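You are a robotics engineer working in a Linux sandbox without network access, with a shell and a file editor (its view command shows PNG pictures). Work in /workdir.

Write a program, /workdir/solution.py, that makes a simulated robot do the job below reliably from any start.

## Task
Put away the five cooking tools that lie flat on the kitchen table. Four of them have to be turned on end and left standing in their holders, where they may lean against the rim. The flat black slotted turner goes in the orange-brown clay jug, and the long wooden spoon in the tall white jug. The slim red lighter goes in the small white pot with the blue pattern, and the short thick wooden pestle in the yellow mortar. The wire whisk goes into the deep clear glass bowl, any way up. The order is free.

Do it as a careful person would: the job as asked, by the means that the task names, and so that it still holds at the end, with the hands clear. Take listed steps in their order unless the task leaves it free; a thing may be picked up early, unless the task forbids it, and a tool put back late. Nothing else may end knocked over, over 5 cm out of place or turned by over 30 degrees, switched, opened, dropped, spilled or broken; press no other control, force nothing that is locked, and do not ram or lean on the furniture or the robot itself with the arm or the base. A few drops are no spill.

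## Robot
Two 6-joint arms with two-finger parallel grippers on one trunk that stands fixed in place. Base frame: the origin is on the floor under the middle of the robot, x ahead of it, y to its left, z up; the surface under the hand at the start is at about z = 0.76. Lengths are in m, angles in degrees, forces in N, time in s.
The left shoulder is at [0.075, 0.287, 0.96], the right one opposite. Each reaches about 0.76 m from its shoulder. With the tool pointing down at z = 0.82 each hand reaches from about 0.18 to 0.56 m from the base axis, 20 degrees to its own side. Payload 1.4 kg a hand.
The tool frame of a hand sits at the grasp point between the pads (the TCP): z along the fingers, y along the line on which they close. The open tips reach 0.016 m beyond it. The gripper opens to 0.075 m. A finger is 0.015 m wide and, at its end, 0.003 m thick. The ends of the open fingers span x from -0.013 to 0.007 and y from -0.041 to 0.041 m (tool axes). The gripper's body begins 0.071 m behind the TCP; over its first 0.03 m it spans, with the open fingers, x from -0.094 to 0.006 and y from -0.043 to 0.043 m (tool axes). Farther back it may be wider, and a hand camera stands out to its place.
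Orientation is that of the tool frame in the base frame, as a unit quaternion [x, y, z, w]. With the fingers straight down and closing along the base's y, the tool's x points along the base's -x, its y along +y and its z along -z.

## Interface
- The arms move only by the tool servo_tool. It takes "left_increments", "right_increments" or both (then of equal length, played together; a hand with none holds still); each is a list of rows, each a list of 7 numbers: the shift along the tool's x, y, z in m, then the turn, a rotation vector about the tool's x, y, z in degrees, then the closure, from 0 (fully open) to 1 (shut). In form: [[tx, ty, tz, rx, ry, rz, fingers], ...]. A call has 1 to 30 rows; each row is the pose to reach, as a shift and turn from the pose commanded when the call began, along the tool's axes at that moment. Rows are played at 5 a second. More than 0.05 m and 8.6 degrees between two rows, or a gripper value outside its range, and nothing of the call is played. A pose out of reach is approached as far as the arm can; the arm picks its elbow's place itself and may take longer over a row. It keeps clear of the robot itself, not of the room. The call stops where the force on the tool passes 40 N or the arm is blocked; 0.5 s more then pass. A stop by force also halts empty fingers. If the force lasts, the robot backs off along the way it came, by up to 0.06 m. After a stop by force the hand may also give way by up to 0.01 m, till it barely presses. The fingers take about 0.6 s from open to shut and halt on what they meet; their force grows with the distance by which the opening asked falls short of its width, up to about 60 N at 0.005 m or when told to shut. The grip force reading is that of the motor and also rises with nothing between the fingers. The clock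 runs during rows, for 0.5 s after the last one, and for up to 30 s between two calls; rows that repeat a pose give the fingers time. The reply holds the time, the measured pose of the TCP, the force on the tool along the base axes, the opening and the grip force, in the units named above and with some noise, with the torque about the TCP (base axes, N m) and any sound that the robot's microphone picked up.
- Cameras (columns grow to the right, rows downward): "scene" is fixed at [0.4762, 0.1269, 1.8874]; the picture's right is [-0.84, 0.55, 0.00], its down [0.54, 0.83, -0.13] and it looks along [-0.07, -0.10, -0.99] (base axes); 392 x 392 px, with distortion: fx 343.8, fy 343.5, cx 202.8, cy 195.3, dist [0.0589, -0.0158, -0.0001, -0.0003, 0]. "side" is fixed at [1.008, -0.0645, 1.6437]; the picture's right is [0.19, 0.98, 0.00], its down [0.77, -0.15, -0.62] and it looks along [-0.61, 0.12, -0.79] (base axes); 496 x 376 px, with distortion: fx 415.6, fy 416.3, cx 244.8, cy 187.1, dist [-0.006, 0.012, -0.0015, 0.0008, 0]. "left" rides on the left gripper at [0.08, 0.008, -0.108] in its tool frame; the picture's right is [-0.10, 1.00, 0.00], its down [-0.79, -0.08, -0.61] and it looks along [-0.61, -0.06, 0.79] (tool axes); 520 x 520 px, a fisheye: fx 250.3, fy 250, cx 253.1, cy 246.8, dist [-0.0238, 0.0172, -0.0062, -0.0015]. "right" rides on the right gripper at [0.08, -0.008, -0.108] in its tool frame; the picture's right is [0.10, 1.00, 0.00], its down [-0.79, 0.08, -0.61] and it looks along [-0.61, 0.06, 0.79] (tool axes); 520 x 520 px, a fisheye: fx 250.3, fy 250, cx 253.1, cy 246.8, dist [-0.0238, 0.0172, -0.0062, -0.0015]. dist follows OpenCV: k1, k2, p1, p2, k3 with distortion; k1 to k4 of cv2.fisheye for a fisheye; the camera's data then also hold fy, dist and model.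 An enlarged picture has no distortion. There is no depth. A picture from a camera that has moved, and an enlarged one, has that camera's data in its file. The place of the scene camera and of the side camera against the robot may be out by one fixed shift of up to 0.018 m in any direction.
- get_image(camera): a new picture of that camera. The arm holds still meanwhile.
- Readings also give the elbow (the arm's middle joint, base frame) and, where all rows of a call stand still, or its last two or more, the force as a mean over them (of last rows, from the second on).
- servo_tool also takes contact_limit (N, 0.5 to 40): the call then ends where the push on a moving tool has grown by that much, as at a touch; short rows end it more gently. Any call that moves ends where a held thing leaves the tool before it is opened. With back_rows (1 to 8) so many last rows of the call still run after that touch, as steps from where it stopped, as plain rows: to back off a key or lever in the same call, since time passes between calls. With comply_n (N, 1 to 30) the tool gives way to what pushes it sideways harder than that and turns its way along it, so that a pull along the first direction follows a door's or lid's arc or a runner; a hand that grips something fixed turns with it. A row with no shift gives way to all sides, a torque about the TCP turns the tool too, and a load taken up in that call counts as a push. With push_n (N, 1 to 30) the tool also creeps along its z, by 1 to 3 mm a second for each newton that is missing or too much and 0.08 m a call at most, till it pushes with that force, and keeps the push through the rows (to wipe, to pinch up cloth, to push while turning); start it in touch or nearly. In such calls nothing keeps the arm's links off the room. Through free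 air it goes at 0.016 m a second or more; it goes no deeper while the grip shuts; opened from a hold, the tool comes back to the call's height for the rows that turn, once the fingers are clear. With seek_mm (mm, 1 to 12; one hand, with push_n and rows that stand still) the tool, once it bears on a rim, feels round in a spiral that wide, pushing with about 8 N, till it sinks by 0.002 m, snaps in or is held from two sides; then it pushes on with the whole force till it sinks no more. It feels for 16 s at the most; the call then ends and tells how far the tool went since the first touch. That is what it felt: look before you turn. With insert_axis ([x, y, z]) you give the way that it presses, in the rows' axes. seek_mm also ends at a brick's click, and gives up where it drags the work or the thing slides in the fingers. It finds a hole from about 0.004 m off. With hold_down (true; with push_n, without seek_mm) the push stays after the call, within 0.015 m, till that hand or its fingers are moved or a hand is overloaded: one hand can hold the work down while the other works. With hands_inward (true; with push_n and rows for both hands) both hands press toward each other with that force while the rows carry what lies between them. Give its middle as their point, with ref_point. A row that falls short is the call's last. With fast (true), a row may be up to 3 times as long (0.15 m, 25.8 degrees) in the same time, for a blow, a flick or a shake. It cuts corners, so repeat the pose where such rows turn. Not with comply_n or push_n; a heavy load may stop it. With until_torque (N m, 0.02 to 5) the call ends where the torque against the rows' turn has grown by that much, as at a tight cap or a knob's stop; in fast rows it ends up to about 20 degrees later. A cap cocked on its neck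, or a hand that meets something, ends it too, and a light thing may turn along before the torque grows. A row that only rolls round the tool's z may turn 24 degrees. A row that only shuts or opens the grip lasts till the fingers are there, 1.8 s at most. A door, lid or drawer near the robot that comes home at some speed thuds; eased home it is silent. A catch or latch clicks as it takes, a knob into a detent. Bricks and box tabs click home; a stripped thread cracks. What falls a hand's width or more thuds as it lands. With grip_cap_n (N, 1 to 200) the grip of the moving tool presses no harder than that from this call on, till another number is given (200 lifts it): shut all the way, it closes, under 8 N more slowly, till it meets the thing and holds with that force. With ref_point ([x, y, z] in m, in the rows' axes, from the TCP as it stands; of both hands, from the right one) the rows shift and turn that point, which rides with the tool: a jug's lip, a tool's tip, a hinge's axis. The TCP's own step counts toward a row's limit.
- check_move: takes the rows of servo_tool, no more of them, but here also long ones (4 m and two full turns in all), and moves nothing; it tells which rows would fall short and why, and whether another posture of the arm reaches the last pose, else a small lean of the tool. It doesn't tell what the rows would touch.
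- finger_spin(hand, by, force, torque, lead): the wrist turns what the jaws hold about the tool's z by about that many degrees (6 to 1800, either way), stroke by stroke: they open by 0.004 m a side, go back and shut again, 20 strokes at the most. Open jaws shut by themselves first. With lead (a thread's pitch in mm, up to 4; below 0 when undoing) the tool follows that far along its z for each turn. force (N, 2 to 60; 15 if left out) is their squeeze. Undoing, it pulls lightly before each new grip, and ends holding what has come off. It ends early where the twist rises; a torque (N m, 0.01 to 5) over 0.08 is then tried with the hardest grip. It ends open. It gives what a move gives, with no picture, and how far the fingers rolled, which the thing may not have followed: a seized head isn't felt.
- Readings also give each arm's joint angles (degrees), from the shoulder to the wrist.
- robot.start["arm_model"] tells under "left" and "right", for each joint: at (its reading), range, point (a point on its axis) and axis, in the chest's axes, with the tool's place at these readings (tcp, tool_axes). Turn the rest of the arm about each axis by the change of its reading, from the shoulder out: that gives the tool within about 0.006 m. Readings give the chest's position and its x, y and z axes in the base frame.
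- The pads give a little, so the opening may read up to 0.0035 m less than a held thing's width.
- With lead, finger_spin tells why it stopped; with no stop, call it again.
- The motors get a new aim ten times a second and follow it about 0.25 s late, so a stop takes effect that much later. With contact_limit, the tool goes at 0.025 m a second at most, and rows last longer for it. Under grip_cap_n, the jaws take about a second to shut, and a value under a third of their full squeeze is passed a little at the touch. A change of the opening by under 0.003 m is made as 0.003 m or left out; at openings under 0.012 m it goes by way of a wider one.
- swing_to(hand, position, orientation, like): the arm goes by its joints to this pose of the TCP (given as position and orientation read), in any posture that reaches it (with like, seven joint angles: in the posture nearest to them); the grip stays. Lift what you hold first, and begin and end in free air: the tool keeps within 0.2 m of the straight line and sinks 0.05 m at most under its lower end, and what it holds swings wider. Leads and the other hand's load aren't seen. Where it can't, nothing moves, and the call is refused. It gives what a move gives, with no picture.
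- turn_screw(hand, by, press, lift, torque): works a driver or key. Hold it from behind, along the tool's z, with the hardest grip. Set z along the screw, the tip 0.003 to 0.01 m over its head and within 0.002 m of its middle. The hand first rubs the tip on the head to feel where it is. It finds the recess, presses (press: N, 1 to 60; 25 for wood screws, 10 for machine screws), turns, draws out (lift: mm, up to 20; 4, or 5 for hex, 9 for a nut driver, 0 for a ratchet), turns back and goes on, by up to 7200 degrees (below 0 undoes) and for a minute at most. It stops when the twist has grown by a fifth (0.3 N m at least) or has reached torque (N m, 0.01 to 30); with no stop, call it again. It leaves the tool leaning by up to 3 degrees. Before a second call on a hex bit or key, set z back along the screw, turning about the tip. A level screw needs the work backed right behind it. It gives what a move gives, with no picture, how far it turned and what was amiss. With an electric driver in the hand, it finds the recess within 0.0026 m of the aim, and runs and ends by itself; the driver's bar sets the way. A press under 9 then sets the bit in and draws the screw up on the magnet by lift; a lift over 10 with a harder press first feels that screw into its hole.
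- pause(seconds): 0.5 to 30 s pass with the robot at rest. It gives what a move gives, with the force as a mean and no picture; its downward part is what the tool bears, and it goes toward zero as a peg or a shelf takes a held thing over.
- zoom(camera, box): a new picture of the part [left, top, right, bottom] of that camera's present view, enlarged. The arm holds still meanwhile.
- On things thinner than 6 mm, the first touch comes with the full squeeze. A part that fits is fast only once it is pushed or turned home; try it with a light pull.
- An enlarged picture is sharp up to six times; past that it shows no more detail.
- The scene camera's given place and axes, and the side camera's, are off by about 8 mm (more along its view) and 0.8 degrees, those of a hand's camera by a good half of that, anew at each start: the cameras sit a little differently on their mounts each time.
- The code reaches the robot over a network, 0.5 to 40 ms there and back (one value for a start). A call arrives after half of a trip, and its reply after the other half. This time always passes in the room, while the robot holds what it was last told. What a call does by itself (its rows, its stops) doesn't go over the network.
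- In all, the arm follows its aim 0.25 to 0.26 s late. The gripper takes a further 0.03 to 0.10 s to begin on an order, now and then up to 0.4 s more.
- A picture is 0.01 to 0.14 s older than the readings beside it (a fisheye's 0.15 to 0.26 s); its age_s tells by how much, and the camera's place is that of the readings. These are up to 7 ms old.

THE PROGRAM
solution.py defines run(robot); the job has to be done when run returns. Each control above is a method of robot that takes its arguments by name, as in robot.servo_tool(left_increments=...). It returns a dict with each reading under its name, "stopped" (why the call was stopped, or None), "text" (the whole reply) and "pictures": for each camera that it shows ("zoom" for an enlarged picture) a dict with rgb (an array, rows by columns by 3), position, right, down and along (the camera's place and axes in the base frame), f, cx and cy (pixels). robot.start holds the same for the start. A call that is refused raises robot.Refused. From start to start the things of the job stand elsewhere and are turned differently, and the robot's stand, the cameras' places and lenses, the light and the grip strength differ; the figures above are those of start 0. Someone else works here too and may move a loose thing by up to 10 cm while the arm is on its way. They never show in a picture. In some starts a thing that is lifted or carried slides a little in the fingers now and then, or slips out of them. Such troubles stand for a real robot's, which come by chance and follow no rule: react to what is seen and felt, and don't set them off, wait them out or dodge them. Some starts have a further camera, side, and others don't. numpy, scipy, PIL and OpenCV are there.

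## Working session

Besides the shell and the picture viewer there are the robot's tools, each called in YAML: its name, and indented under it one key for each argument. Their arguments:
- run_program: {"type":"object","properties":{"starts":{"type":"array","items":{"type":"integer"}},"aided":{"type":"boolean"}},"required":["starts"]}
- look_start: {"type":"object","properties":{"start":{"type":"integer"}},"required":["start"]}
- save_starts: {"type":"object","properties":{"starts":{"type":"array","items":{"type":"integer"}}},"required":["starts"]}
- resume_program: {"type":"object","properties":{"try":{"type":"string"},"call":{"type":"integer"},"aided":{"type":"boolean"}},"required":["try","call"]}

Start 0 reads:
time_s: 0.0
left_position: [0.2587, 0.0848, 1.0234]
left_orientation: [0.002, 1.0, -0.005, 0.0]
left_ft_force: [-1.0, -0.4, -0.3]
left_wrist_torque: [-0.03, 0.02, -0.02]
left_opening: 0.075
left_finger_force: 0.1
left_joint angles: [41.4, 12.0, 0.0, 81.4, 86.3, 89.5, 41.2]
left_elbow: [0.1161, 0.2501, 1.218]
right_position: [0.2559, -0.0974, 1.0224]
right_orientation: [-0.002, 1.0, -0.002, 0.002]
right_ft_force: [0.5, 0.5, 0.0]
right_wrist_torque: [-0.01, -0.01, -0.02]
right_opening: 0.075
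right_finger_force: 0.0
right_joint angles: [40.4, 9.9, 0.0, 84.1, 86.0, 90.3, 40.2]
right_elbow: [0.1101, -0.258, 1.22]
chest position: [0.0001, -0.0, 0.9601]
chest axes: [[1.0, -0.0002, 0.0], [0.0002, 1.0, 0.0], [0.0, 0.0, 1.0]]
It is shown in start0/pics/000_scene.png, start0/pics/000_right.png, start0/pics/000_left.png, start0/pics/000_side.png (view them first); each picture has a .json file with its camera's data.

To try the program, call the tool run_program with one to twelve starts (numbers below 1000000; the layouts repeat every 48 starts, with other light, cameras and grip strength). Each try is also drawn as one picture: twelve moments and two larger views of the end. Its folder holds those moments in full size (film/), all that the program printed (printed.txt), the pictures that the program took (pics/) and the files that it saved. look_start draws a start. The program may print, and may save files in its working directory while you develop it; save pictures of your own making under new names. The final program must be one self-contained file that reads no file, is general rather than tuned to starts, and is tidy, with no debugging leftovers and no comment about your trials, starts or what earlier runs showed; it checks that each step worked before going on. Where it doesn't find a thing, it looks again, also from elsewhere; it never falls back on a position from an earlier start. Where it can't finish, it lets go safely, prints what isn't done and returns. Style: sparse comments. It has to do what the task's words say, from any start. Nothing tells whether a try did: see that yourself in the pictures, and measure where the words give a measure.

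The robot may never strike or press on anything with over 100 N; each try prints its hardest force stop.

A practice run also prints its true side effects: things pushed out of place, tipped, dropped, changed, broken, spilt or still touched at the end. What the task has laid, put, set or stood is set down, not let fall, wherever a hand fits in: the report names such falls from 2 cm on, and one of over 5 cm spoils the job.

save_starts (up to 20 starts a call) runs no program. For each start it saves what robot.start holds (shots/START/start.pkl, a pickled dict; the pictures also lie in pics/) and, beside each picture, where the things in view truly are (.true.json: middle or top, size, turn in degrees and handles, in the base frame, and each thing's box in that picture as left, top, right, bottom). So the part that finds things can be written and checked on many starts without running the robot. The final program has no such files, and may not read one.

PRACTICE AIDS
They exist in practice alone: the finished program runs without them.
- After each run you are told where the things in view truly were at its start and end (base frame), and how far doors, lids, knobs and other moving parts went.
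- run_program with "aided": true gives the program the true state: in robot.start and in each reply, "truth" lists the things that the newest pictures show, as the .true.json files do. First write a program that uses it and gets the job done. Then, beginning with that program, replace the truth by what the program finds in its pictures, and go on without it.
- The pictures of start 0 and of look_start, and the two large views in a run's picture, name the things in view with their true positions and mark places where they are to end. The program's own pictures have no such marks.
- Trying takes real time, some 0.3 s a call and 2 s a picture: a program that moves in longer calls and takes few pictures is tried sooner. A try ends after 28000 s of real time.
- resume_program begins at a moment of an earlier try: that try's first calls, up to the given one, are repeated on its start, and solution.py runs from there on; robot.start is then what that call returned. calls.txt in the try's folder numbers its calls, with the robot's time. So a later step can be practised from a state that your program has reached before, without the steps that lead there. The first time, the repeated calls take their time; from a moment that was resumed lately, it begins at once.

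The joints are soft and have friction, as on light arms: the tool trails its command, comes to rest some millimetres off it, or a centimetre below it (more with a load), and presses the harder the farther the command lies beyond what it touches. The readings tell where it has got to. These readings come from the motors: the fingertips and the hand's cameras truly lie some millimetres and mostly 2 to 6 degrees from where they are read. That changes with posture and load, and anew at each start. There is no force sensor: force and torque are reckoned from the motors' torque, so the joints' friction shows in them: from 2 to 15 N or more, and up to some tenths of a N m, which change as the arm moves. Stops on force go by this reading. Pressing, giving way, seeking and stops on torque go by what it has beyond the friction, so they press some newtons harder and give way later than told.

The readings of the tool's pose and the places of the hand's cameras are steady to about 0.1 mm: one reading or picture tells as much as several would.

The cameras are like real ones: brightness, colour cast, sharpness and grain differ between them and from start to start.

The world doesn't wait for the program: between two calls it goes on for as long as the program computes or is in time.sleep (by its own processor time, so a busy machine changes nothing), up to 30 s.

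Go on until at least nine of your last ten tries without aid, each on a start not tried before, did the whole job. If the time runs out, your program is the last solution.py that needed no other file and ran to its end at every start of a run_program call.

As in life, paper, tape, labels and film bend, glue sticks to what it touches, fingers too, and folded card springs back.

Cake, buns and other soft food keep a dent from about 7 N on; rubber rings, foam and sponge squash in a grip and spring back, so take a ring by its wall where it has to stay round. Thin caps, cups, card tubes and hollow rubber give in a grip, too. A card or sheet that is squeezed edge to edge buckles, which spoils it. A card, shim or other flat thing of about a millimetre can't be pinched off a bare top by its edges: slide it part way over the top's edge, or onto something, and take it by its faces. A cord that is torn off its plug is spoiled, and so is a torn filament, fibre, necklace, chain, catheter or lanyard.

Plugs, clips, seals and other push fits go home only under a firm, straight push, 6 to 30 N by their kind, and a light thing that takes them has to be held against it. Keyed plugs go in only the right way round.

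```bash
cd /workdir; ls -laR . | head -50; nproc; free -g; python3 -c "import cv2, numpy, scipy; print(cv2.__version__, numpy.__version__, scipy.__version__)"; pip list 2>/dev/null
```

```text
.:
total 16
drwxr-xr-x  4 agent agent 4096 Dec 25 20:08 .
drwxr-xr-x 22 root  root  4096 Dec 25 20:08 ..
drwxr-xr-x  2 agent agent 4096 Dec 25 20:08 pics
drwxr-xr-x  3 agent agent 4096 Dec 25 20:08 start0

./pics:
total 8
drwxr-xr-x 2 agent agent 4096 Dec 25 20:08 .
drwxr-xr-x 4 agent agent 4096 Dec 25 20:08 ..

./start0:
total 12
drwxr-xr-x 3 agent agent 4096 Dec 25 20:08 .
drwxr-xr-x 4 agent agent 4096 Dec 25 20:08 ..
drwxr-xr-x 2 agent agent 4096 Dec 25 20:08 pics

./start0/pics:
total 1316
drwxr-xr-x 2 agent agent   4096 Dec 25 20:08 .
drwxr-xr-x 3 agent agent   4096 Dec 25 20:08 ..
-rw-r--r-- 1 agent agent    275 Jan  1  1970 000_left.json
-rw-r--r-- 1 agent agent 414293 Jan  1  1970 000_left.png
-rw-r--r-- 1 agent agent    275 Jan  1  1970 000_right.json
-rw-r--r-- 1 agent agent 349767 Jan  1  1970 000_right.png
-rw-r--r-- 1 agent agent    276 Jan  1  1970 000_scene.json
-rw-r--r-- 1 agent agent 235417 Jan  1  1970 000_scene.png
-rw-r--r-- 1 agent agent    273 Jan  1  1970 000_side.json
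-rw-r--r-- 1 agent agent 312845 Jan  1  1970 000_side.png
2
               total        used        free      shared  buff/cache   available
Mem:               3           0           3           0           0           3
Swap:              0           0           0
4.12.0 2.3.5 1.16.1
```

View /workdir/start0/pics/000_scene.png

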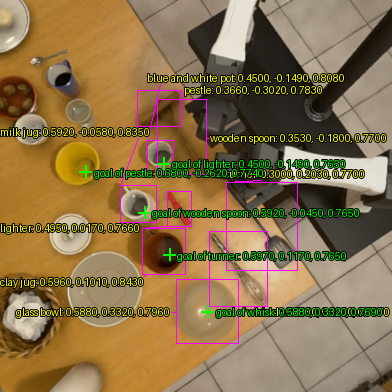

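View /workdir/start0/pics/000_side.png

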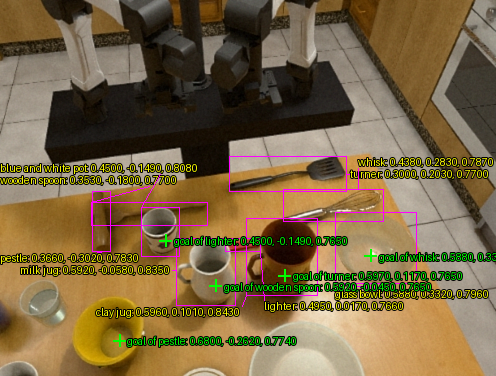

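View /workdir/start0/pics/000_left.png

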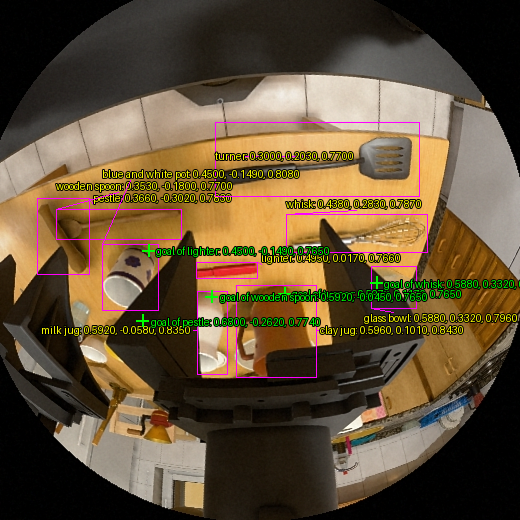

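View /workdir/start0/pics/000_right.png

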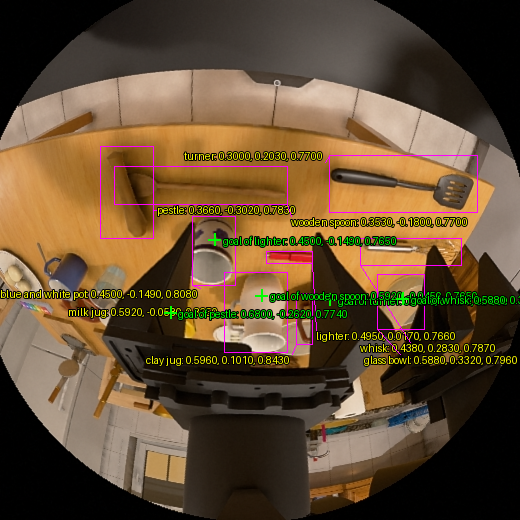

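save_starts:
  starts: [0,1,2,3,4,5,6,7,8,9,10,11,12,13,14,15,16,17,18,19]

```text
shots/0: start.pkl, pics/000_scene.true.json, pics/000_right.true.json, pics/000_left.true.json, pics/000_side.true.json
shots/1: start.pkl, pics/000_scene.true.json, pics/000_right.true.json, pics/000_left.true.json, pics/000_side.true.json
shots/2: start.pkl, pics/000_scene.true.json, pics/000_right.true.json, pics/000_left.true.json, pics/000_side.true.json
shots/3: start.pkl, pics/000_scene.true.json, pics/000_right.true.json, pics/000_left.true.json, pics/000_side.true.json
shots/4: start.pkl, pics/000_scene.true.json, pics/000_right.true.json, pics/000_left.true.json, pics/000_side.true.json
shots/5: start.pkl, pics/000_scene.true.json, pics/000_right.true.json, pics/000_left.true.json, pics/000_side.true.json
shots/6: start.pkl, pics/000_scene.true.json, pics/000_right.true.json, pics/000_left.true.json, pics/000_side.true.json
shots/7: start.pkl, pics/000_scene.true.json, pics/000_right.true.json, pics/000_left.true.json, pics/000_side.true.json
shots/8: start.pkl, pics/000_scene.true.json, pics/000_right.true.json, pics/000_left.true.json, pics/000_side.true.json
shots/9: start.pkl, pics/000_scene.true.json, pics/000_right.true.json, pics/000_left.true.json, pics/000_side.true.json
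shots/10: start.pkl, pics/000_scene.true.json, pics/000_right.true.json, pics/000_left.true.json, pics/000_side.true.json
shots/11: start.pkl, pics/000_scene.true.json, pics/000_right.true.json, pics/000_left.true.json, pics/000_side.true.json
shots/12: start.pkl, pics/000_scene.true.json, pics/000_right.true.json, pics/000_left.true.json, pics/000_side.true.json
shots/13: start.pkl, pics/000_scene.true.json, pics/000_right.true.json, pics/000_left.true.json, pics/000_side.true.json
shots/14: start.pkl, pics/000_scene.true.json, pics/000_right.true.json, pics/000_left.true.json, pics/000_side.true.json
shots/15: start.pkl, pics/000_scene.true.json, pics/000_right.true.json, pics/000_left.true.json, pics/000_side.true.json
shots/16: start.pkl, pics/000_scene.true.json, pics/000_right.true.json, pics/000_left.true.json, pics/000_side.true.json
shots/17: start.pkl, pics/000_scene.true.json, pics/000_right.true.json, pics/000_left.true.json, pics/000_side.true.json
shots/18: start.pkl, pics/000_scene.true.json, pics/000_right.true.json, pics/000_left.true.json, pics/000_side.true.json
shots/19: start.pkl, pics/000_scene.true.json, pics/000_right.true.json, pics/000_left.true.json, pics/000_side.true.json
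```

```bash
cd /workdir; cat start0/pics/*.json; ls shots shots/0 shots/0/*; cat shots/0/pics/*scene.true.json
```

```text
{"position": [0.178, 0.0934, 1.132], "right": [0.1005, 0.9949, -0.0098], "down": [0.7868, -0.0734, 0.6127], "along": [0.609, -0.0693, -0.7902], "f": 250.3, "cx": 253.1, "cy": 246.8, "fy": 250.0, "dist": [-0.0238, 0.0172, -0.0062, -0.0015], "model": "fisheye", "age_s": 0.218}{"position": [0.1752, -0.105, 1.1308], "right": [-0.101, 0.9949, -0.0038], "down": [0.7839, 0.082, 0.6154], "along": [0.6126, 0.0591, -0.7882], "f": 250.3, "cx": 253.1, "cy": 246.8, "fy": 250.0, "dist": [-0.0238, 0.0172, -0.0062, -0.0015], "model": "fisheye", "age_s": 0.246}{"position": [0.4762, 0.1269, 1.8874], "right": [-0.8366, 0.5478, 0.0], "down": [0.5435, 0.83, -0.1254], "along": [-0.0687, -0.1049, -0.9921], "f": 343.8, "cx": 202.8, "cy": 195.3, "fy": 343.5, "dist": [0.0589, -0.0158, -0.0001, -0.0003, 0], "model": "radial", "age_s": 0.079}{"position": [1.008, -0.0645, 1.6437], "right": [0.1888, 0.982, 0.0], "down": [0.7718, -0.1484, -0.6183], "along": [-0.6072, 0.1167, -0.7859], "f": 415.6, "cx": 244.8, "cy": 187.1, "fy": 416.3, "dist": [-0.006, 0.012, -0.0015, 0.0008, 0], "model": "radial", "age_s": 0.078}shots/0/start.pkl

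shots:
0
1
10
11
12
13
14
15
16
17
18
19
2
3
4
5
6
7
8
9

shots/0:
pics
start.pkl

shots/0/pics:
000_left.json
000_left.png
000_left.true.json
000_right.json
000_right.png
000_right.true.json
000_scene.json
000_scene.png
000_scene.true.json
000_side.json
000_side.png
000_side.true.json
{"time_s": 0.0, "things": [{"name": "pestle", "centre": [0.366, -0.302, 0.783], "size": [0.038, 0.038, 0.17], "yaw": -84.0, "tilt": 87, "foot_top_z": [0.753, 0.812], "box": [137, 90, 180, 126]}, {"name": "mortar", "top": [0.68, -0.262, 0.774], "size": [0.05, 0.05], "yaw": 76.0}, {"name": "turner", "centre": [0.3, 0.203, 0.77], "size": [0.327, 0.077, 0.019], "yaw": 94.0, "tilt": 0, "foot_top_z": [0.76, 0.779], "handles": [[0.307, 0.098, 0.769]], "box": [226, 182, 297, 270]}, {"name": "clay jug", "top": [0.597, 0.117, 0.765], "size": [0.062, 0.062], "yaw": 176.0}, {"name": "wooden spoon", "centre": [0.353, -0.18, 0.77], "size": [0.299, 0.048, 0.016], "yaw": -91.0, "tilt": 10, "foot_top_z": [0.754, 0.786], "handles": [[0.354, -0.121, 0.77]], "box": [157, 99, 206, 174]}, {"name": "milk jug", "top": [0.592, -0.045, 0.765], "size": [0.056, 0.056], "yaw": -90.0}, {"name": "lighter", "centre": [0.495, 0.017, 0.766], "size": [0.022, 0.012, 0.132], "yaw": 0.0, "tilt": 90, "foot_top_z": [0.76, 0.772], "box": [167, 191, 191, 226]}, {"name": "lighter pot", "top": [0.45, -0.149, 0.765], "size": [0.05, 0.05], "yaw": -119.0}, {"name": "whisk", "centre": [0.438, 0.283, 0.787], "size": [0.289, 0.056, 0.053], "yaw": 94.0, "tilt": 0, "foot_top_z": [0.76, 0.813], "handles": [[0.445, 0.203, 0.774]], "box": [209, 231, 267, 306]}, {"name": "glass bowl", "centre": [0.588, 0.332, 0.796], "size": [0.184, 0.184, 0.072], "yaw": -178.0, "tilt": 0, "foot_top_z": [0.76, 0.832], "box": [176, 279, 238, 343]}, {"name": "blue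 and white pot", "centre": [0.45, -0.149, 0.808], "size": [0.08, 0.076, 0.095], "yaw": -119.0, "tilt": 0, "foot_top_z": [0.76, 0.855], "box": [147, 140, 173, 171]}, {"name": "clay jug", "centre": [0.596, 0.101, 0.843], "size": [0.116, 0.142, 0.166], "yaw": 176.0, "tilt": 0, "foot_top_z": [0.76, 0.926], "box": [142, 228, 185, 274]}, {"name": "milk jug", "centre": [0.592, -0.058, 0.835], "size": [0.123, 0.094, 0.151], "yaw": -90.0, "tilt": 0, "foot_top_z": [0.76, 0.911], "box": [120, 185, 156, 222]}]}
```

save_starts:
  starts: [20,21,22,23,24,25,26,27,28,29,30,31,32,33,34,35,36,37,38,39]

```text
shots/20: start.pkl, pics/000_scene.true.json, pics/000_right.true.json, pics/000_left.true.json, pics/000_side.true.json
shots/21: start.pkl, pics/000_scene.true.json, pics/000_right.true.json, pics/000_left.true.json, pics/000_side.true.json
shots/22: start.pkl, pics/000_scene.true.json, pics/000_right.true.json, pics/000_left.true.json, pics/000_side.true.json
shots/23: start.pkl, pics/000_scene.true.json, pics/000_right.true.json, pics/000_left.true.json, pics/000_side.true.json
shots/24: start.pkl, pics/000_scene.true.json, pics/000_right.true.json, pics/000_left.true.json, pics/000_side.true.json
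shots/25: start.pkl, pics/000_scene.true.json, pics/000_right.true.json, pics/000_left.true.json, pics/000_side.true.json
shots/26: start.pkl, pics/000_scene.true.json, pics/000_right.true.json, pics/000_left.true.json, pics/000_side.true.json
shots/27: start.pkl, pics/000_scene.true.json, pics/000_right.true.json, pics/000_left.true.json, pics/000_side.true.json
shots/28: start.pkl, pics/000_scene.true.json, pics/000_right.true.json, pics/000_left.true.json, pics/000_side.true.json
shots/29: start.pkl, pics/000_scene.true.json, pics/000_right.true.json, pics/000_left.true.json, pics/000_side.true.json
shots/30: start.pkl, pics/000_scene.true.json, pics/000_right.true.json, pics/000_left.true.json, pics/000_side.true.json
shots/31: start.pkl, pics/000_scene.true.json, pics/000_right.true.json, pics/000_left.true.json, pics/000_side.true.json
shots/32: start.pkl, pics/000_scene.true.json, pics/000_right.true.json, pics/000_left.true.json, pics/000_side.true.json
shots/33: start.pkl, pics/000_scene.true.json, pics/000_right.true.json, pics/000_left.true.json, pics/000_side.true.json
shots/34: start.pkl, pics/000_scene.true.json, pics/000_right.true.json, pics/000_left.true.json, pics/000_side.true.json
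shots/35: start.pkl, pics/000_scene.true.json, pics/000_right.true.json, pics/000_left.true.json, pics/000_side.true.json
shots/36: start.pkl, pics/000_scene.true.json, pics/000_right.true.json, pics/000_left.true.json, pics/000_side.true.json
shots/37: start.pkl, pics/000_scene.true.json, pics/000_right.true.json, pics/000_left.true.json, pics/000_side.true.json
shots/38: start.pkl, pics/000_scene.true.json, pics/000_right.true.json, pics/000_left.true.json, pics/000_side.true.json
shots/39: start.pkl, pics/000_scene.true.json, pics/000_right.true.json, pics/000_left.true.json, pics/000_side.true.json
```

save_starts:
  starts: [40,41,42,43,44,45,46,47,48,49,50,51,52,53,54,55,56,57,58,59]

```text
shots/40: start.pkl, pics/000_scene.true.json, pics/000_right.true.json, pics/000_left.true.json, pics/000_side.true.json
shots/41: start.pkl, pics/000_scene.true.json, pics/000_right.true.json, pics/000_left.true.json, pics/000_side.true.json
shots/42: start.pkl, pics/000_scene.true.json, pics/000_right.true.json, pics/000_left.true.json, pics/000_side.true.json
shots/43: start.pkl, pics/000_scene.true.json, pics/000_right.true.json, pics/000_left.true.json, pics/000_side.true.json
shots/44: start.pkl, pics/000_scene.true.json, pics/000_right.true.json, pics/000_left.true.json, pics/000_side.true.json
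shots/45: start.pkl, pics/000_scene.true.json, pics/000_right.true.json, pics/000_left.true.json, pics/000_side.true.json
shots/46: start.pkl, pics/000_scene.true.json, pics/000_right.true.json, pics/000_left.true.json, pics/000_side.true.json
shots/47: start.pkl, pics/000_scene.true.json, pics/000_right.true.json, pics/000_left.true.json, pics/000_side.true.json
shots/48: start.pkl, pics/000_scene.true.json, pics/000_right.true.json, pics/000_left.true.json, pics/000_side.true.json
shots/49: start.pkl, pics/000_scene.true.json, pics/000_right.true.json, pics/000_left.true.json, pics/000_side.true.json
shots/50: start.pkl, pics/000_scene.true.json, pics/000_right.true.json, pics/000_left.true.json, pics/000_side.true.json
shots/51: start.pkl, pics/000_scene.true.json, pics/000_right.true.json, pics/000_left.true.json, pics/000_side.true.json
shots/52: start.pkl, pics/000_scene.true.json, pics/000_right.true.json, pics/000_left.true.json, pics/000_side.true.json
shots/53: start.pkl, pics/000_scene.true.json, pics/000_right.true.json, pics/000_left.true.json, pics/000_side.true.json
shots/54: start.pkl, pics/000_scene.true.json, pics/000_right.true.json, pics/000_left.true.json, pics/000_side.true.json
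shots/55: start.pkl, pics/000_scene.true.json, pics/000_right.true.json, pics/000_left.true.json, pics/000_side.true.json
shots/56: start.pkl, pics/000_scene.true.json, pics/000_right.true.json, pics/000_left.true.json, pics/000_side.true.json
shots/57: start.pkl, pics/000_scene.true.json, pics/000_right.true.json, pics/000_left.true.json, pics/000_side.true.json
shots/58: start.pkl, pics/000_scene.true.json, pics/000_right.true.json, pics/000_left.true.json, pics/000_side.true.json
shots/59: start.pkl, pics/000_scene.true.json, pics/000_right.true.json, pics/000_left.true.json, pics/000_side.true.json
```

```bash
cd /workdir; python3 -c "
import pickle, pprint, numpy as np
s=pickle.load(open('shots/0/start.pkl','rb'))
def show(d,i=0):
    for k,v in d.items():
        if isinstance(v,dict): print(' '*i+k); show(v,i+2)
        elif isinstance(v,np.ndarray) and v.size>20: print(' '*i+k,v.shape,v.dtype)
        else: print(' '*i+k,repr(v))
show(s)
"
```

```text
stopped None
text 'time_s: 0.0\nleft_position: [0.2587, 0.0848, 1.0234]\nleft_orientation: [0.002, 1.0, -0.005, 0.0]\nleft_ft_force: [-1.0, -0.4, -0.3]\nleft_wrist_torque: [-0.03, 0.02, -0.02]\nleft_opening: 0.075\nleft_finger_force: 0.1\nleft_joint angles: [41.4, 12.0, 0.0, 81.4, 86.3, 89.5, 41.2]\nleft_elbow: [0.1161, 0.2501, 1.218]\nright_position: [0.2559, -0.0974, 1.0224]\nright_orientation: [-0.002, 1.0, -0.002, 0.002]\nright_ft_force: [0.5, 0.5, 0.0]\nright_wrist_torque: [-0.01, -0.01, -0.02]\nright_opening: 0.075\nright_finger_force: 0.0\nright_joint angles: [40.4, 9.9, 0.0, 84.1, 86.0, 90.3, 40.2]\nright_elbow: [0.1101, -0.258, 1.22]\nchest position: [0.0001, -0.0, 0.9601]\nchest axes: [[1.0, -0.0002, 0.0], [0.0002, 1.0, 0.0], [0.0, 0.0, 1.0]]'
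time_s 0.0
left_position [0.2587, 0.0848, 1.0234]
left_orientation [0.002, 1.0, -0.005, 0.0]
left_ft_force [-1.0, -0.4, -0.3]
left_wrist_torque [-0.03, 0.02, -0.02]
left_opening 0.075
left_finger_force 0.1
left_joint angles [41.4, 12.0, 0.0, 81.4, 86.3, 89.5, 41.2]
left_elbow [0.1161, 0.2501, 1.218]
right_position [0.2559, -0.0974, 1.0224]
right_orientation [-0.002, 1.0, -0.002, 0.002]
right_ft_force [0.5, 0.5, 0.0]
right_wrist_torque [-0.01, -0.01, -0.02]
right_opening 0.075
right_finger_force 0.0
right_joint angles [40.4, 9.9, 0.0, 84.1, 86.0, 90.3, 40.2]
right_elbow [0.1101, -0.258, 1.22]
chest position [0.0001, -0.0, 0.9601]
chest axes [[1.0, -0.0002, 0.0], [0.0002, 1.0, 0.0], [0.0, 0.0, 1.0]]
pictures
  scene
    position array([0.4762, 0.1269, 1.8874])
    right array([-0.8366,  0.5478,  0.    ])
    down array([ 0.5435,  0.83  , -0.1254])
    along array([-0.0687, -0.1049, -0.9921])
    f 343.8
    cx 202.8
    cy 195.3
    fy 343.5
    dist array([ 0.0589, -0.0158, -0.0001, -0.0003,  0.    ])
    model 'radial'
    age_s 0.079
    rgb (392, 392, 3) uint8
  right
    position array([ 0.1752, -0.105 ,  1.1308])
    right array([-0.101 ,  0.9949, -0.0038])
    down array([0.7839, 0.082 , 0.6154])
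    along array([ 0.6126,  0.0591, -0.7882])
    f 250.3
    cx 253.1
    cy 246.8
    fy 250.0
    dist array([-0.0238,  0.0172, -0.0062, -0.0015])
    model 'fisheye'
    age_s 0.246
    rgb (520, 520, 3) uint8
  left
    position array([0.178 , 0.0934, 1.132 ])
    right array([ 0.1005,  0.9949, -0.0098])
    down array([ 0.7868, -0.0734,  0.6127])
    along array([ 0.609 , -0.0693, -0.7902])
    f 250.3
    cx 253.1
    cy 246.8
    fy 250.0
    dist array([-0.0238,  0.0172, -0.0062, -0.0015])
    model 'fisheye'
    age_s 0.218
    rgb (520, 520, 3) uint8
  side
    position array([ 1.008 , -0.0645,  1.6437])
    right array([0.1888, 0.982 , 0.    ])
    down array([ 0.7718, -0.1484, -0.6183])
    along array([-0.6072,  0.1167, -0.7859])
    f 415.6
    cx 244.8
    cy 187.1
    fy 416.3
    dist array([-0.006 ,  0.012 , -0.0015,  0.0008,  0.    ])
    model 'radial'
    age_s 0.078
    rgb (376, 496, 3) uint8
arm_model
  left
    at [41.35, 12.0, 0.0, 81.36, 86.3, 89.55, 41.18]
    range [[-148.0, 173.0], [-88.0, 118.0], [0.0, 0.0], [2.0, 175.0], [-88.0, 88.0], [2.0, 178.0], [-118.0, 118.0]]
    point [[0.06, 0.3, -0.0409], [0.075, 0.2868, 0.0], [0.075, 0.2868, 0.0], [0.1162, 0.2505, 0.2582], [0.3024, 0.0866, 0.3038], [0.3324, 0.0602, 0.23], [0.3028, 0.086, 0.1945]]
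    axis [[0.0, 0.0, -1.0], [0.6607, 0.7507, 0.0], [0.0, 0.0, 0.0], [0.6607, 0.7507, 0.0], [0.6607, 0.7507, 0.0], [0.7507, -0.6607, 0.0059], [0.0008, 0.0098, 1.0]]
    slides [False, False, False, False, False, False, False]
    tcp [0.2587, 0.0848, 0.0635]
    tool_axes [[-1.0, 0.0029, 0.0007], [0.0029, 0.9999, -0.0098], [-0.0008, -0.0098, -1.0]]
  right
    at [40.4, 9.88, 0.0, 84.11, 85.96, 90.31, 40.18]
    range [[-148.0, 173.0], [-88.0, 118.0], [0.0, 0.0], [2.0, 175.0], [-88.0, 88.0], [2.0, 178.0], [-118.0, 118.0]]
    point [[0.06, -0.3, -0.0409], [0.0752, -0.287, 0.0], [0.0752, -0.287, 0.0], [0.1097, -0.2577, 0.2601], [0.299, -0.0966, 0.3029], [0.3292, -0.0709, 0.2289], [0.2992, -0.0967, 0.1936]]
    axis [[0.0, 0.0, 1.0], [-0.6481, 0.7616, 0.0], [0.0, 0.0, 0.0], [-0.6481, 0.7616, 0.0], [-0.6481, 0.7616, 0.0], [-0.7616, -0.6481, -0.0008], [0.0041, -0.0035, -1.0]]
    slides [False, False, False, False, False, False, False]
    tcp [0.2558, -0.0973, 0.0624]
    tool_axes [[-1.0, -0.0038, -0.0041], [-0.0038, 1.0, -0.0036], [0.0041, -0.0035, -1.0]]
```

```bash
cd /workdir; mkdir -p dev view; cat > dev/common.py <<'E'
import pickle, json, numpy as np, cv2, glob
def load(i):
    return pickle.load(open(f'/workdir/shots/{i}/start.pkl','rb'))
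def truth(i):
    T={}
    for f in glob.glob(f'/workdir/shots/{i}/pics/*.true.json'):
        for t in json.load(open(f))['things']:
            n=t['name']+('' if 'centre' in t else '_goal')
            T[n]=t
    return T
def grid(ims,cols):
    h=max(i.shape[0] for i in ims); w=max(i.shape[1] for i in ims)
    rows=(len(ims)+cols-1)//cols
    G=np.zeros((rows*h,cols*w,3),np.uint8)
    for k,i in enumerate(ims):
        r,c=divmod(k,cols); G[r*h:r*h+i.shape[0],c*w:c*w+i.shape[1]]=i
    return G
def save(name,rgb): cv2.imwrite('/workdir/view/'+name,rgb[...,::-1])
E
cd dev; python3 -c "
from common import *
for i in range(60):
    s=load(i);T=truth(i)
    o=f'{i:2d} {\"S\" if \"side\" in s[\"pictures\"] else \"-\"} '
    for n in ['turner','wooden spoon','lighter','pestle','whisk']:
        t=T.get(n)
        o+=f'{n[:3]}({t[\"centre\"][0]:.2f},{t[\"centre\"][1]:5.2f},{t[\"yaw\"]:4.0f}) ' if t else n+' none '
    for n in ['clay jug','milk jug','blue and white pot','mortar_goal','glass bowl']:
        t=T.get(n)
        c=t.get('centre',t.get('top')) if t else None
        o+=f'{n[:4]}({c[0]:.2f},{c[1]:5.2f}) ' if t else n+' none '
    print(o)
ims=[]
for i in range(12):
    im=load(i)['pictures']['scene']['rgb'].copy(); cv2.putText(im,str(i),(5,20),0,0.7,(255,0,0),2); ims.append(im)
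save('g.png',grid(ims,4))
"
```

```text
 0 S tur(0.30, 0.20,  94) woo(0.35,-0.18, -91) lig(0.49, 0.02,   0) pes(0.37,-0.30, -84) whi(0.44, 0.28,  94) clay(0.60, 0.10) milk(0.59,-0.06) blue(0.45,-0.15) mort(0.68,-0.26) glas(0.59, 0.33) 
 1 S tur(0.43, 0.17,  95) woo(0.45,-0.18, -91) lig(0.59, 0.02,   0) pes(0.47,-0.30, -84) whi(0.54, 0.27,  90) clay jug none milk jug none blue(0.55,-0.12) mort(0.74,-0.26) glas(0.69, 0.39) 
 2 S tur(0.33, 0.13, -90) woo(0.35,-0.23, -91) lig(0.49,-0.03,   0) pes(0.37,-0.35, -84) whi(0.42, 0.23,  89) clay(0.63, 0.04) milk jug none blue(0.44,-0.15) mort(0.60,-0.30) glas(0.66, 0.32) 
 3 S tur(0.36, 0.17,  90) woo(0.41,-0.21,   6) lig(0.55, 0.02,   0) pes(0.53,-0.18,  12) whi(0.47, 0.27, -94) clay(0.63, 0.19) milk jug none blue(0.47,-0.03) mort(0.68,-0.25) glas(0.68, 0.39) 
 4 S tur(0.33, 0.18, -90) woo(0.35,-0.18, -91) lig(0.49, 0.02,   0) pes(0.37,-0.30, -85) whi(0.43, 0.35, -90) clay(0.63, 0.09) milk jug none blue(0.45,-0.14) mort(0.60,-0.25) glas(0.58, 0.32) 
 5 S tur(0.35, 0.28, -80) woo(0.40,-0.18, -91) lig(0.55, 0.02,   0) pes(0.42,-0.30, -84) whi(0.46, 0.21,  90) clay(0.65, 0.10) milk jug none blue(0.51,-0.11) mort(0.62,-0.25) glas(0.67, 0.35) 
 6 S tur(0.31, 0.23,  86) woo(0.32,-0.16,-102) lig(0.49,-0.03,   0) pes(0.31,-0.28, -95) whi(0.47, 0.22, -81) clay(0.63, 0.04) milk(0.61,-0.13) blue(0.42,-0.10) mort(0.55,-0.30) glas(0.66, 0.30) 
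 7 S tur(0.38, 0.23, -90) woo(0.40,-0.13, -91) lig(0.55, 0.07,   0) pes(0.42,-0.25, -84) whi(0.48, 0.30, -90) clay jug none milk(0.66,-0.02) blue(0.48,-0.13) mort(0.68,-0.20) glas(0.62, 0.34) 
 8 S tur(0.37, 0.17, -92) woo(0.40,-0.23, -91) lig(0.55,-0.03,   0) pes(0.42,-0.35, -84) whi(0.48, 0.11,  83) clay(0.68, 0.04) milk jug none blue(0.54,-0.16) mort(0.61,-0.29) glas(0.64, 0.22) 
 9 S tur(0.43, 0.18, -90) woo(0.46,-0.21,   5) lig(0.59, 0.02,   0) pes(0.58,-0.18,   9) whi(0.53, 0.25, -90) clay(0.69, 0.10) milk jug none blue(0.49,-0.06) mort(0.70,-0.25) glas(0.69, 0.37) 
10 S tur(0.37, 0.21, 101) woo(0.40,-0.18, -91) lig(0.55, 0.02,   0) pes(0.42,-0.30, -84) whi(0.48, 0.25, -90) clay jug none milk jug none blue(0.52,-0.11) mort(0.61,-0.24) glas(0.68, 0.37) 
11 S tur(0.38, 0.23, -90) woo(0.40,-0.13, -91) lig(0.55, 0.07,   0) pes(0.42,-0.25, -84) whi(0.48, 0.32,  96) clay(0.68, 0.14) milk jug none blue(0.48,-0.07) mort(0.66,-0.22) glas(0.70, 0.39) 
12 S tur(0.43, 0.18, -90) woo(0.45,-0.18, -91) lig(0.59, 0.02,   0) pes(0.47,-0.30, -84) whi(0.54, 0.12,  91) clay jug none milk jug none blue and white pot none mort(0.65,-0.26) glas(0.70, 0.27) 
13 S tur(0.36, 0.16, -99) woo(0.40,-0.23, -91) lig(0.55,-0.03,   0) pes(0.42,-0.35, -84) whi(0.48, 0.20, -90) clay(0.65,-0.00) milk(0.67,-0.16) blue(0.50,-0.25) mort(0.69,-0.30) glas(0.72, 0.32) 
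14 S tur(0.35, 0.34, -97) woo(0.40,-0.13, -91) lig(0.55, 0.07,   0) pes(0.42,-0.25, -84) whi(0.48, 0.34,  81) clay(0.68, 0.14) milk jug none blue(0.50,-0.10) mort(0.65,-0.18) glas(0.65, 0.32) 
15 S tur(0.29, 0.18,  88) woo(0.35,-0.18, -91) lig(0.49, 0.02,   0) pes(0.37,-0.30, -84) whi(0.40, 0.17, 100) clay(0.63, 0.09) milk(0.66,-0.09) blue(0.46,-0.15) mort(0.61,-0.26) glas(0.58, 0.29) 
16 S tur(0.37, 0.17,-100) woo(0.40,-0.18, -91) lig(0.55, 0.02,   0) pes(0.42,-0.30, -84) whi(0.50, 0.28,  95) clay jug none milk jug none blue(0.55,-0.13) mort(0.59,-0.28) glas(0.71, 0.35) 
17 S tur(0.32, 0.16,  83) woo(0.35,-0.18, -91) lig(0.49, 0.02,   0) pes(0.37,-0.30, -84) whi(0.43, 0.25, -90) clay(0.60, 0.06) milk jug none blue(0.45,-0.20) mort(0.60,-0.25) glas(0.58, 0.27) 
18 S tur(0.34, 0.16,  95) woo(0.40,-0.18, -91) lig(0.55, 0.02,   0) pes(0.42,-0.30, -84) whi(0.48, 0.25, -90) clay(0.68, 0.09) milk(0.64,-0.03) blue(0.51,-0.21) mort(0.70,-0.19) glas(0.70, 0.38) 
19 S tur(0.34, 0.22,  95) woo(0.35,-0.18, -91) lig(0.49, 0.02,   0) pes(0.37,-0.30, -84) whi(0.45, 0.30, -93) clay(0.60, 0.06) milk jug none blue(0.48,-0.12) mort(0.55,-0.26) glas(0.60, 0.27) 
20 S tur(0.38, 0.23, -90) woo(0.40,-0.13, -91) lig(0.55, 0.07,   0) pes(0.42,-0.25, -84) whi(0.49, 0.31, 102) clay(0.66, 0.15) milk jug none blue(0.50,-0.09) mort(0.76,-0.22) glas(0.74, 0.40) 
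21 S tur(0.30, 0.24,  79) woo(0.35,-0.13, -91) lig(0.49, 0.07,   0) pes(0.37,-0.25, -84) whi(0.43, 0.25,  95) clay(0.61, 0.12) milk(0.62,-0.04) blue(0.45,-0.10) mort(0.65,-0.21) glas(0.60, 0.32) 
22 S tur(0.36, 0.17,  78) woo(0.40,-0.23, -91) lig(0.55,-0.03,   0) pes(0.42,-0.35, -84) whi(0.48, 0.19, -89) clay jug none milk jug none blue(0.49,-0.17) mort(0.70,-0.30) glas(0.65, 0.24) 
23 S tur(0.37, 0.23, -85) woo(0.40,-0.18, -91) lig(0.55, 0.02,   0) pes(0.42,-0.30, -84) whi(0.48, 0.25, -90) clay(0.63, 0.09) milk jug none blue(0.56,-0.11) mort(0.72,-0.28) glas(0.66, 0.37) 
24 S tur(0.31, 0.15, -88) woo(0.35,-0.23, -91) lig(0.49,-0.03,   0) pes(0.37,-0.35, -84) whi(0.43, 0.20, -90) clay(0.59, 0.04) milk jug none blue(0.47,-0.17) mort(0.63,-0.29) glas(0.60, 0.22) 
25 S tur(0.33, 0.18, -90) woo(0.35,-0.18, -91) lig(0.49, 0.02,   0) pes(0.37,-0.30, -84) whi(0.43, 0.34,  97) clay(0.62, 0.08) milk(0.63,-0.09) blue(0.46,-0.22) mort(0.62,-0.24) glas(0.60, 0.27) 
26 S tur(0.37, 0.28,  85) woo(0.40,-0.18, -91) lig(0.55, 0.02,   0) pes(0.42,-0.30, -84) whi(0.48, 0.25, -90) clay(0.66, 0.08) milk jug none blue(0.50,-0.14) mort(0.68,-0.26) glas(0.64, 0.37) 
27 S tur(0.33, 0.23, -90) woo(0.35,-0.13, -91) lig(0.49, 0.07,   0) pes(0.37,-0.25, -84) whi(0.43, 0.41, -95) clay(0.63, 0.14) milk(0.61,-0.03) blue(0.45,-0.06) mort(0.56,-0.21) glas(0.64, 0.41) 
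28 S tur(0.43, 0.23, -92) woo(0.45,-0.18, -91) lig(0.59, 0.02,   0) pes(0.47,-0.30, -84) whi(0.51, 0.24,  90) clay jug none milk jug none blue(0.58,-0.09) mort(0.66,-0.25) glas(0.67, 0.37) 
29 S tur(0.31, 0.17,  84) woo(0.35,-0.18, -91) lig(0.49, 0.02,   0) pes(0.37,-0.30, -84) whi(0.50, 0.33,  90) clay(0.63, 0.09) milk(0.62,-0.07) blue(0.48,-0.09) mort(0.62,-0.25) glas(0.66, 0.37) 
30 S tur(0.38, 0.15, -93) woo(0.40,-0.18, -91) lig(0.55, 0.02,   0) pes(0.42,-0.30, -84) whi(0.48, 0.25, -90) clay(0.65, 0.20) milk jug none blue(0.53,-0.09) mort(0.60,-0.23) glas(0.69, 0.39) 
31 S tur(0.39, 0.23, -92) woo(0.40,-0.18, -91) lig(0.55, 0.02,   0) pes(0.42,-0.30, -84) whi(0.49, 0.29,  93) clay(0.68, 0.09) milk jug none blue(0.50,-0.14) mort(0.66,-0.26) glas(0.64, 0.28) 
32 S tur(0.38, 0.18, -90) woo(0.40,-0.18, -91) lig(0.55, 0.02,   0) pes(0.42,-0.30, -84) whi(0.51, 0.26, 103) clay(0.65, 0.12) milk jug none blue(0.49,-0.14) mort(0.66,-0.25) glas(0.68, 0.38) 
33 S tur(0.34, 0.17, -91) woo(0.40,-0.18, -91) lig(0.55, 0.02,   0) pes(0.42,-0.30, -84) whi(0.49, 0.26,  95) clay(0.64, 0.09) milk jug none blue(0.53,-0.09) mort(0.64,-0.25) glas(0.64, 0.32) 
34 S tur(0.36, 0.10,-105) woo(0.40,-0.23, -91) lig(0.55,-0.03,   0) pes(0.42,-0.35, -84) whi(0.48, 0.20, -90) clay(0.66, 0.02) milk(0.65,-0.15) blue(0.48,-0.17) mort(0.68,-0.31) glas(0.66, 0.30) 
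35 S tur(0.28, 0.26, -89) woo(0.35,-0.13, -91) lig(0.49, 0.07,   0) pes(0.37,-0.25, -84) whi(0.43, 0.30, -90) clay(0.63, 0.15) milk(0.61, 0.00) blue(0.47,-0.10) mort(0.61,-0.21) glas(0.57, 0.34) 
36 S tur(0.33, 0.18, -90) woo(0.35,-0.18, -91) lig(0.49, 0.02,   0) pes(0.37,-0.30, -84) whi(0.43, 0.24, -86) clay(0.63, 0.09) milk jug none blue(0.45,-0.14) mort(0.64,-0.24) glas(0.59, 0.26) 
37 S tur(0.38, 0.13, -90) woo(0.40,-0.23, -91) lig(0.55,-0.03,   0) pes(0.42,-0.35, -84) whi(0.48, 0.28,  97) clay(0.64, 0.04) milk jug none blue(0.50,-0.18) mort(0.61,-0.32) glas(0.68, 0.31) 
38 S tur(0.34, 0.21, -85) woo(0.40,-0.13, -91) lig(0.55, 0.07,   0) pes(0.42,-0.25, -84) whi(0.48, 0.30, -90) clay jug none milk jug none blue(0.51,-0.07) mort(0.64,-0.19) glas(0.65, 0.32) 
39 S tur(0.40, 0.17, -90) woo(0.40,-0.18, -91) lig(0.55, 0.02,   0) pes(0.42,-0.30, -84) whi(0.48, 0.27, -90) clay(0.65, 0.09) milk jug none blue(0.49,-0.17) mort(0.74,-0.27) glas(0.73, 0.36) 
40 S tur(0.43, 0.13, -90) woo(0.45,-0.23, -91) lig(0.59,-0.03,   0) pes(0.47,-0.35, -84) whi(0.53, 0.15, -90) clay jug none milk jug none blue(0.53,-0.19) mort(0.67,-0.32) glas(0.74, 0.32) 
41 S tur(0.30, 0.19,  81) woo(0.36,-0.23,  -7) lig(0.49, 0.02,   0) pes(0.55,-0.32, 151) whi(0.42, 0.26,  83) clay(0.60, 0.10) milk(0.60,-0.08) blue(0.45,-0.09) mort(0.66,-0.25) glas(0.59, 0.34) 
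42 S tur(0.39, 0.22, -85) woo(0.40,-0.18, -91) lig(0.55, 0.02,   0) pes(0.42,-0.30, -84) whi(0.52, 0.26,  90) clay(0.64, 0.06) milk jug none blue(0.50,-0.15) mort(0.72,-0.26) glas(0.75, 0.38) 
43 S tur(0.38, 0.18, -90) woo(0.40,-0.18, -91) lig(0.55, 0.02,   0) pes(0.42,-0.30, -84) whi(0.48, 0.25, -90) clay jug none milk jug none blue(0.49,-0.18) mort(0.66,-0.26) glas(0.70, 0.35) 
44 S tur(0.29, 0.29,  88) woo(0.35,-0.13, -91) lig(0.49, 0.07,   0) pes(0.37,-0.25, -84) whi(0.44, 0.32, -82) clay(0.59, 0.12) milk(0.65,-0.04) blue(0.48,-0.04) mort(0.55,-0.18) glas(0.60, 0.32) 
45 S tur(0.35, 0.15, -98) woo(0.40,-0.23, -91) lig(0.55,-0.03,   0) pes(0.42,-0.35, -84) whi(0.47, 0.17,  94) clay(0.67, 0.05) milk jug none blue(0.49,-0.25) mort(0.73,-0.32) glas(0.65, 0.29) 
46 S tur(0.41, 0.22,  89) woo(0.40,-0.18, -91) lig(0.55, 0.02,   0) pes(0.42,-0.30, -84) whi(0.50, 0.30, -87) clay jug none milk jug none blue(0.49,-0.17) mort(0.72,-0.27) glas(0.65, 0.27) 
47 S tur(0.41, 0.18,  89) woo(0.40,-0.18, -91) lig(0.55, 0.02,   0) pes(0.42,-0.30, -84) whi(0.52, 0.35,  98) clay(0.67, 0.13) milk jug none blue(0.53,-0.14) mort(0.69,-0.27) glas(0.75, 0.37) 
48 S tur(0.30, 0.20,  94) woo(0.35,-0.18, -91) lig(0.49, 0.02,   0) pes(0.37,-0.30, -84) whi(0.44, 0.28,  94) clay(0.60, 0.10) milk(0.59,-0.06) blue(0.45,-0.15) mort(0.68,-0.26) glas(0.59, 0.33) 
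49 S tur(0.43, 0.17,  95) woo(0.45,-0.18, -91) lig(0.59, 0.02,   0) pes(0.47,-0.30, -84) whi(0.54, 0.27,  90) clay jug none milk jug none blue(0.55,-0.12) mort(0.74,-0.26) glas(0.69, 0.39) 
50 S tur(0.33, 0.13, -90) woo(0.35,-0.23, -91) lig(0.49,-0.03,   0) pes(0.37,-0.35, -84) whi(0.42, 0.23,  89) clay(0.63, 0.04) milk jug none blue(0.44,-0.15) mort(0.60,-0.30) glas(0.66, 0.32) 
51 S tur(0.36, 0.17,  90) woo(0.41,-0.21,   6) lig(0.55, 0.02,   0) pes(0.53,-0.18,  12) whi(0.47, 0.27, -94) clay(0.63, 0.19) milk jug none blue(0.47,-0.03) mort(0.68,-0.25) glas(0.68, 0.39) 
52 S tur(0.33, 0.18, -90) woo(0.35,-0.18, -91) lig(0.49, 0.02,   0) pes(0.37,-0.30, -85) whi(0.43, 0.35, -90) clay(0.63, 0.09) milk(0.65,-0.09) blue(0.45,-0.14) mort(0.60,-0.25) glas(0.58, 0.32) 
53 S tur(0.35, 0.28, -80) woo(0.40,-0.18, -91) lig(0.55, 0.02,   0) pes(0.42,-0.30, -84) whi(0.46, 0.21,  90) clay(0.65, 0.10) milk(0.66,-0.08) blue(0.51,-0.11) mort(0.62,-0.25) glas(0.67, 0.35) 
54 S tur(0.31, 0.23,  86) woo(0.32,-0.16,-102) lig(0.49,-0.03,   0) pes(0.31,-0.28, -95) whi(0.47, 0.22, -81) clay(0.63, 0.04) milk(0.61,-0.13) blue(0.42,-0.10) mort(0.55,-0.30) glas(0.66, 0.30) 
55 S tur(0.38, 0.23, -90) woo(0.40,-0.13, -91) lig(0.55, 0.07,   0) pes(0.42,-0.25, -84) whi(0.48, 0.30, -90) clay(0.68, 0.14) milk(0.66,-0.02) blue(0.48,-0.13) mort(0.68,-0.20) glas(0.62, 0.34) 
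56 S tur(0.37, 0.17, -92) woo(0.40,-0.23, -91) lig(0.55,-0.03,   0) pes(0.42,-0.35, -84) whi(0.48, 0.11,  83) clay jug none milk(0.67,-0.13) blue(0.54,-0.16) mort(0.61,-0.29) glas(0.64, 0.22) 
57 S tur(0.43, 0.18, -90) woo(0.46,-0.21,   5) lig(0.59, 0.02,   0) pes(0.58,-0.18,   9) whi(0.53, 0.25, -90) clay(0.69, 0.10) milk jug none blue(0.49,-0.06) mort(0.70,-0.25) glas(0.69, 0.37) 
58 S tur(0.37, 0.21, 101) woo(0.40,-0.18, -91) lig(0.55, 0.02,   0) pes(0.42,-0.30, -84) whi(0.48, 0.25, -90) clay jug none milk jug none blue(0.52,-0.11) mort(0.61,-0.24) glas(0.68, 0.37) 
59 S tur(0.38, 0.23, -90) woo(0.40,-0.13, -91) lig(0.55, 0.07,   0) pes(0.42,-0.25, -84) whi(0.48, 0.32,  96) clay(0.68, 0.14) milk(0.66,-0.01) blue(0.48,-0.07) mort(0.66,-0.22) glas(0.70, 0.39) 
```

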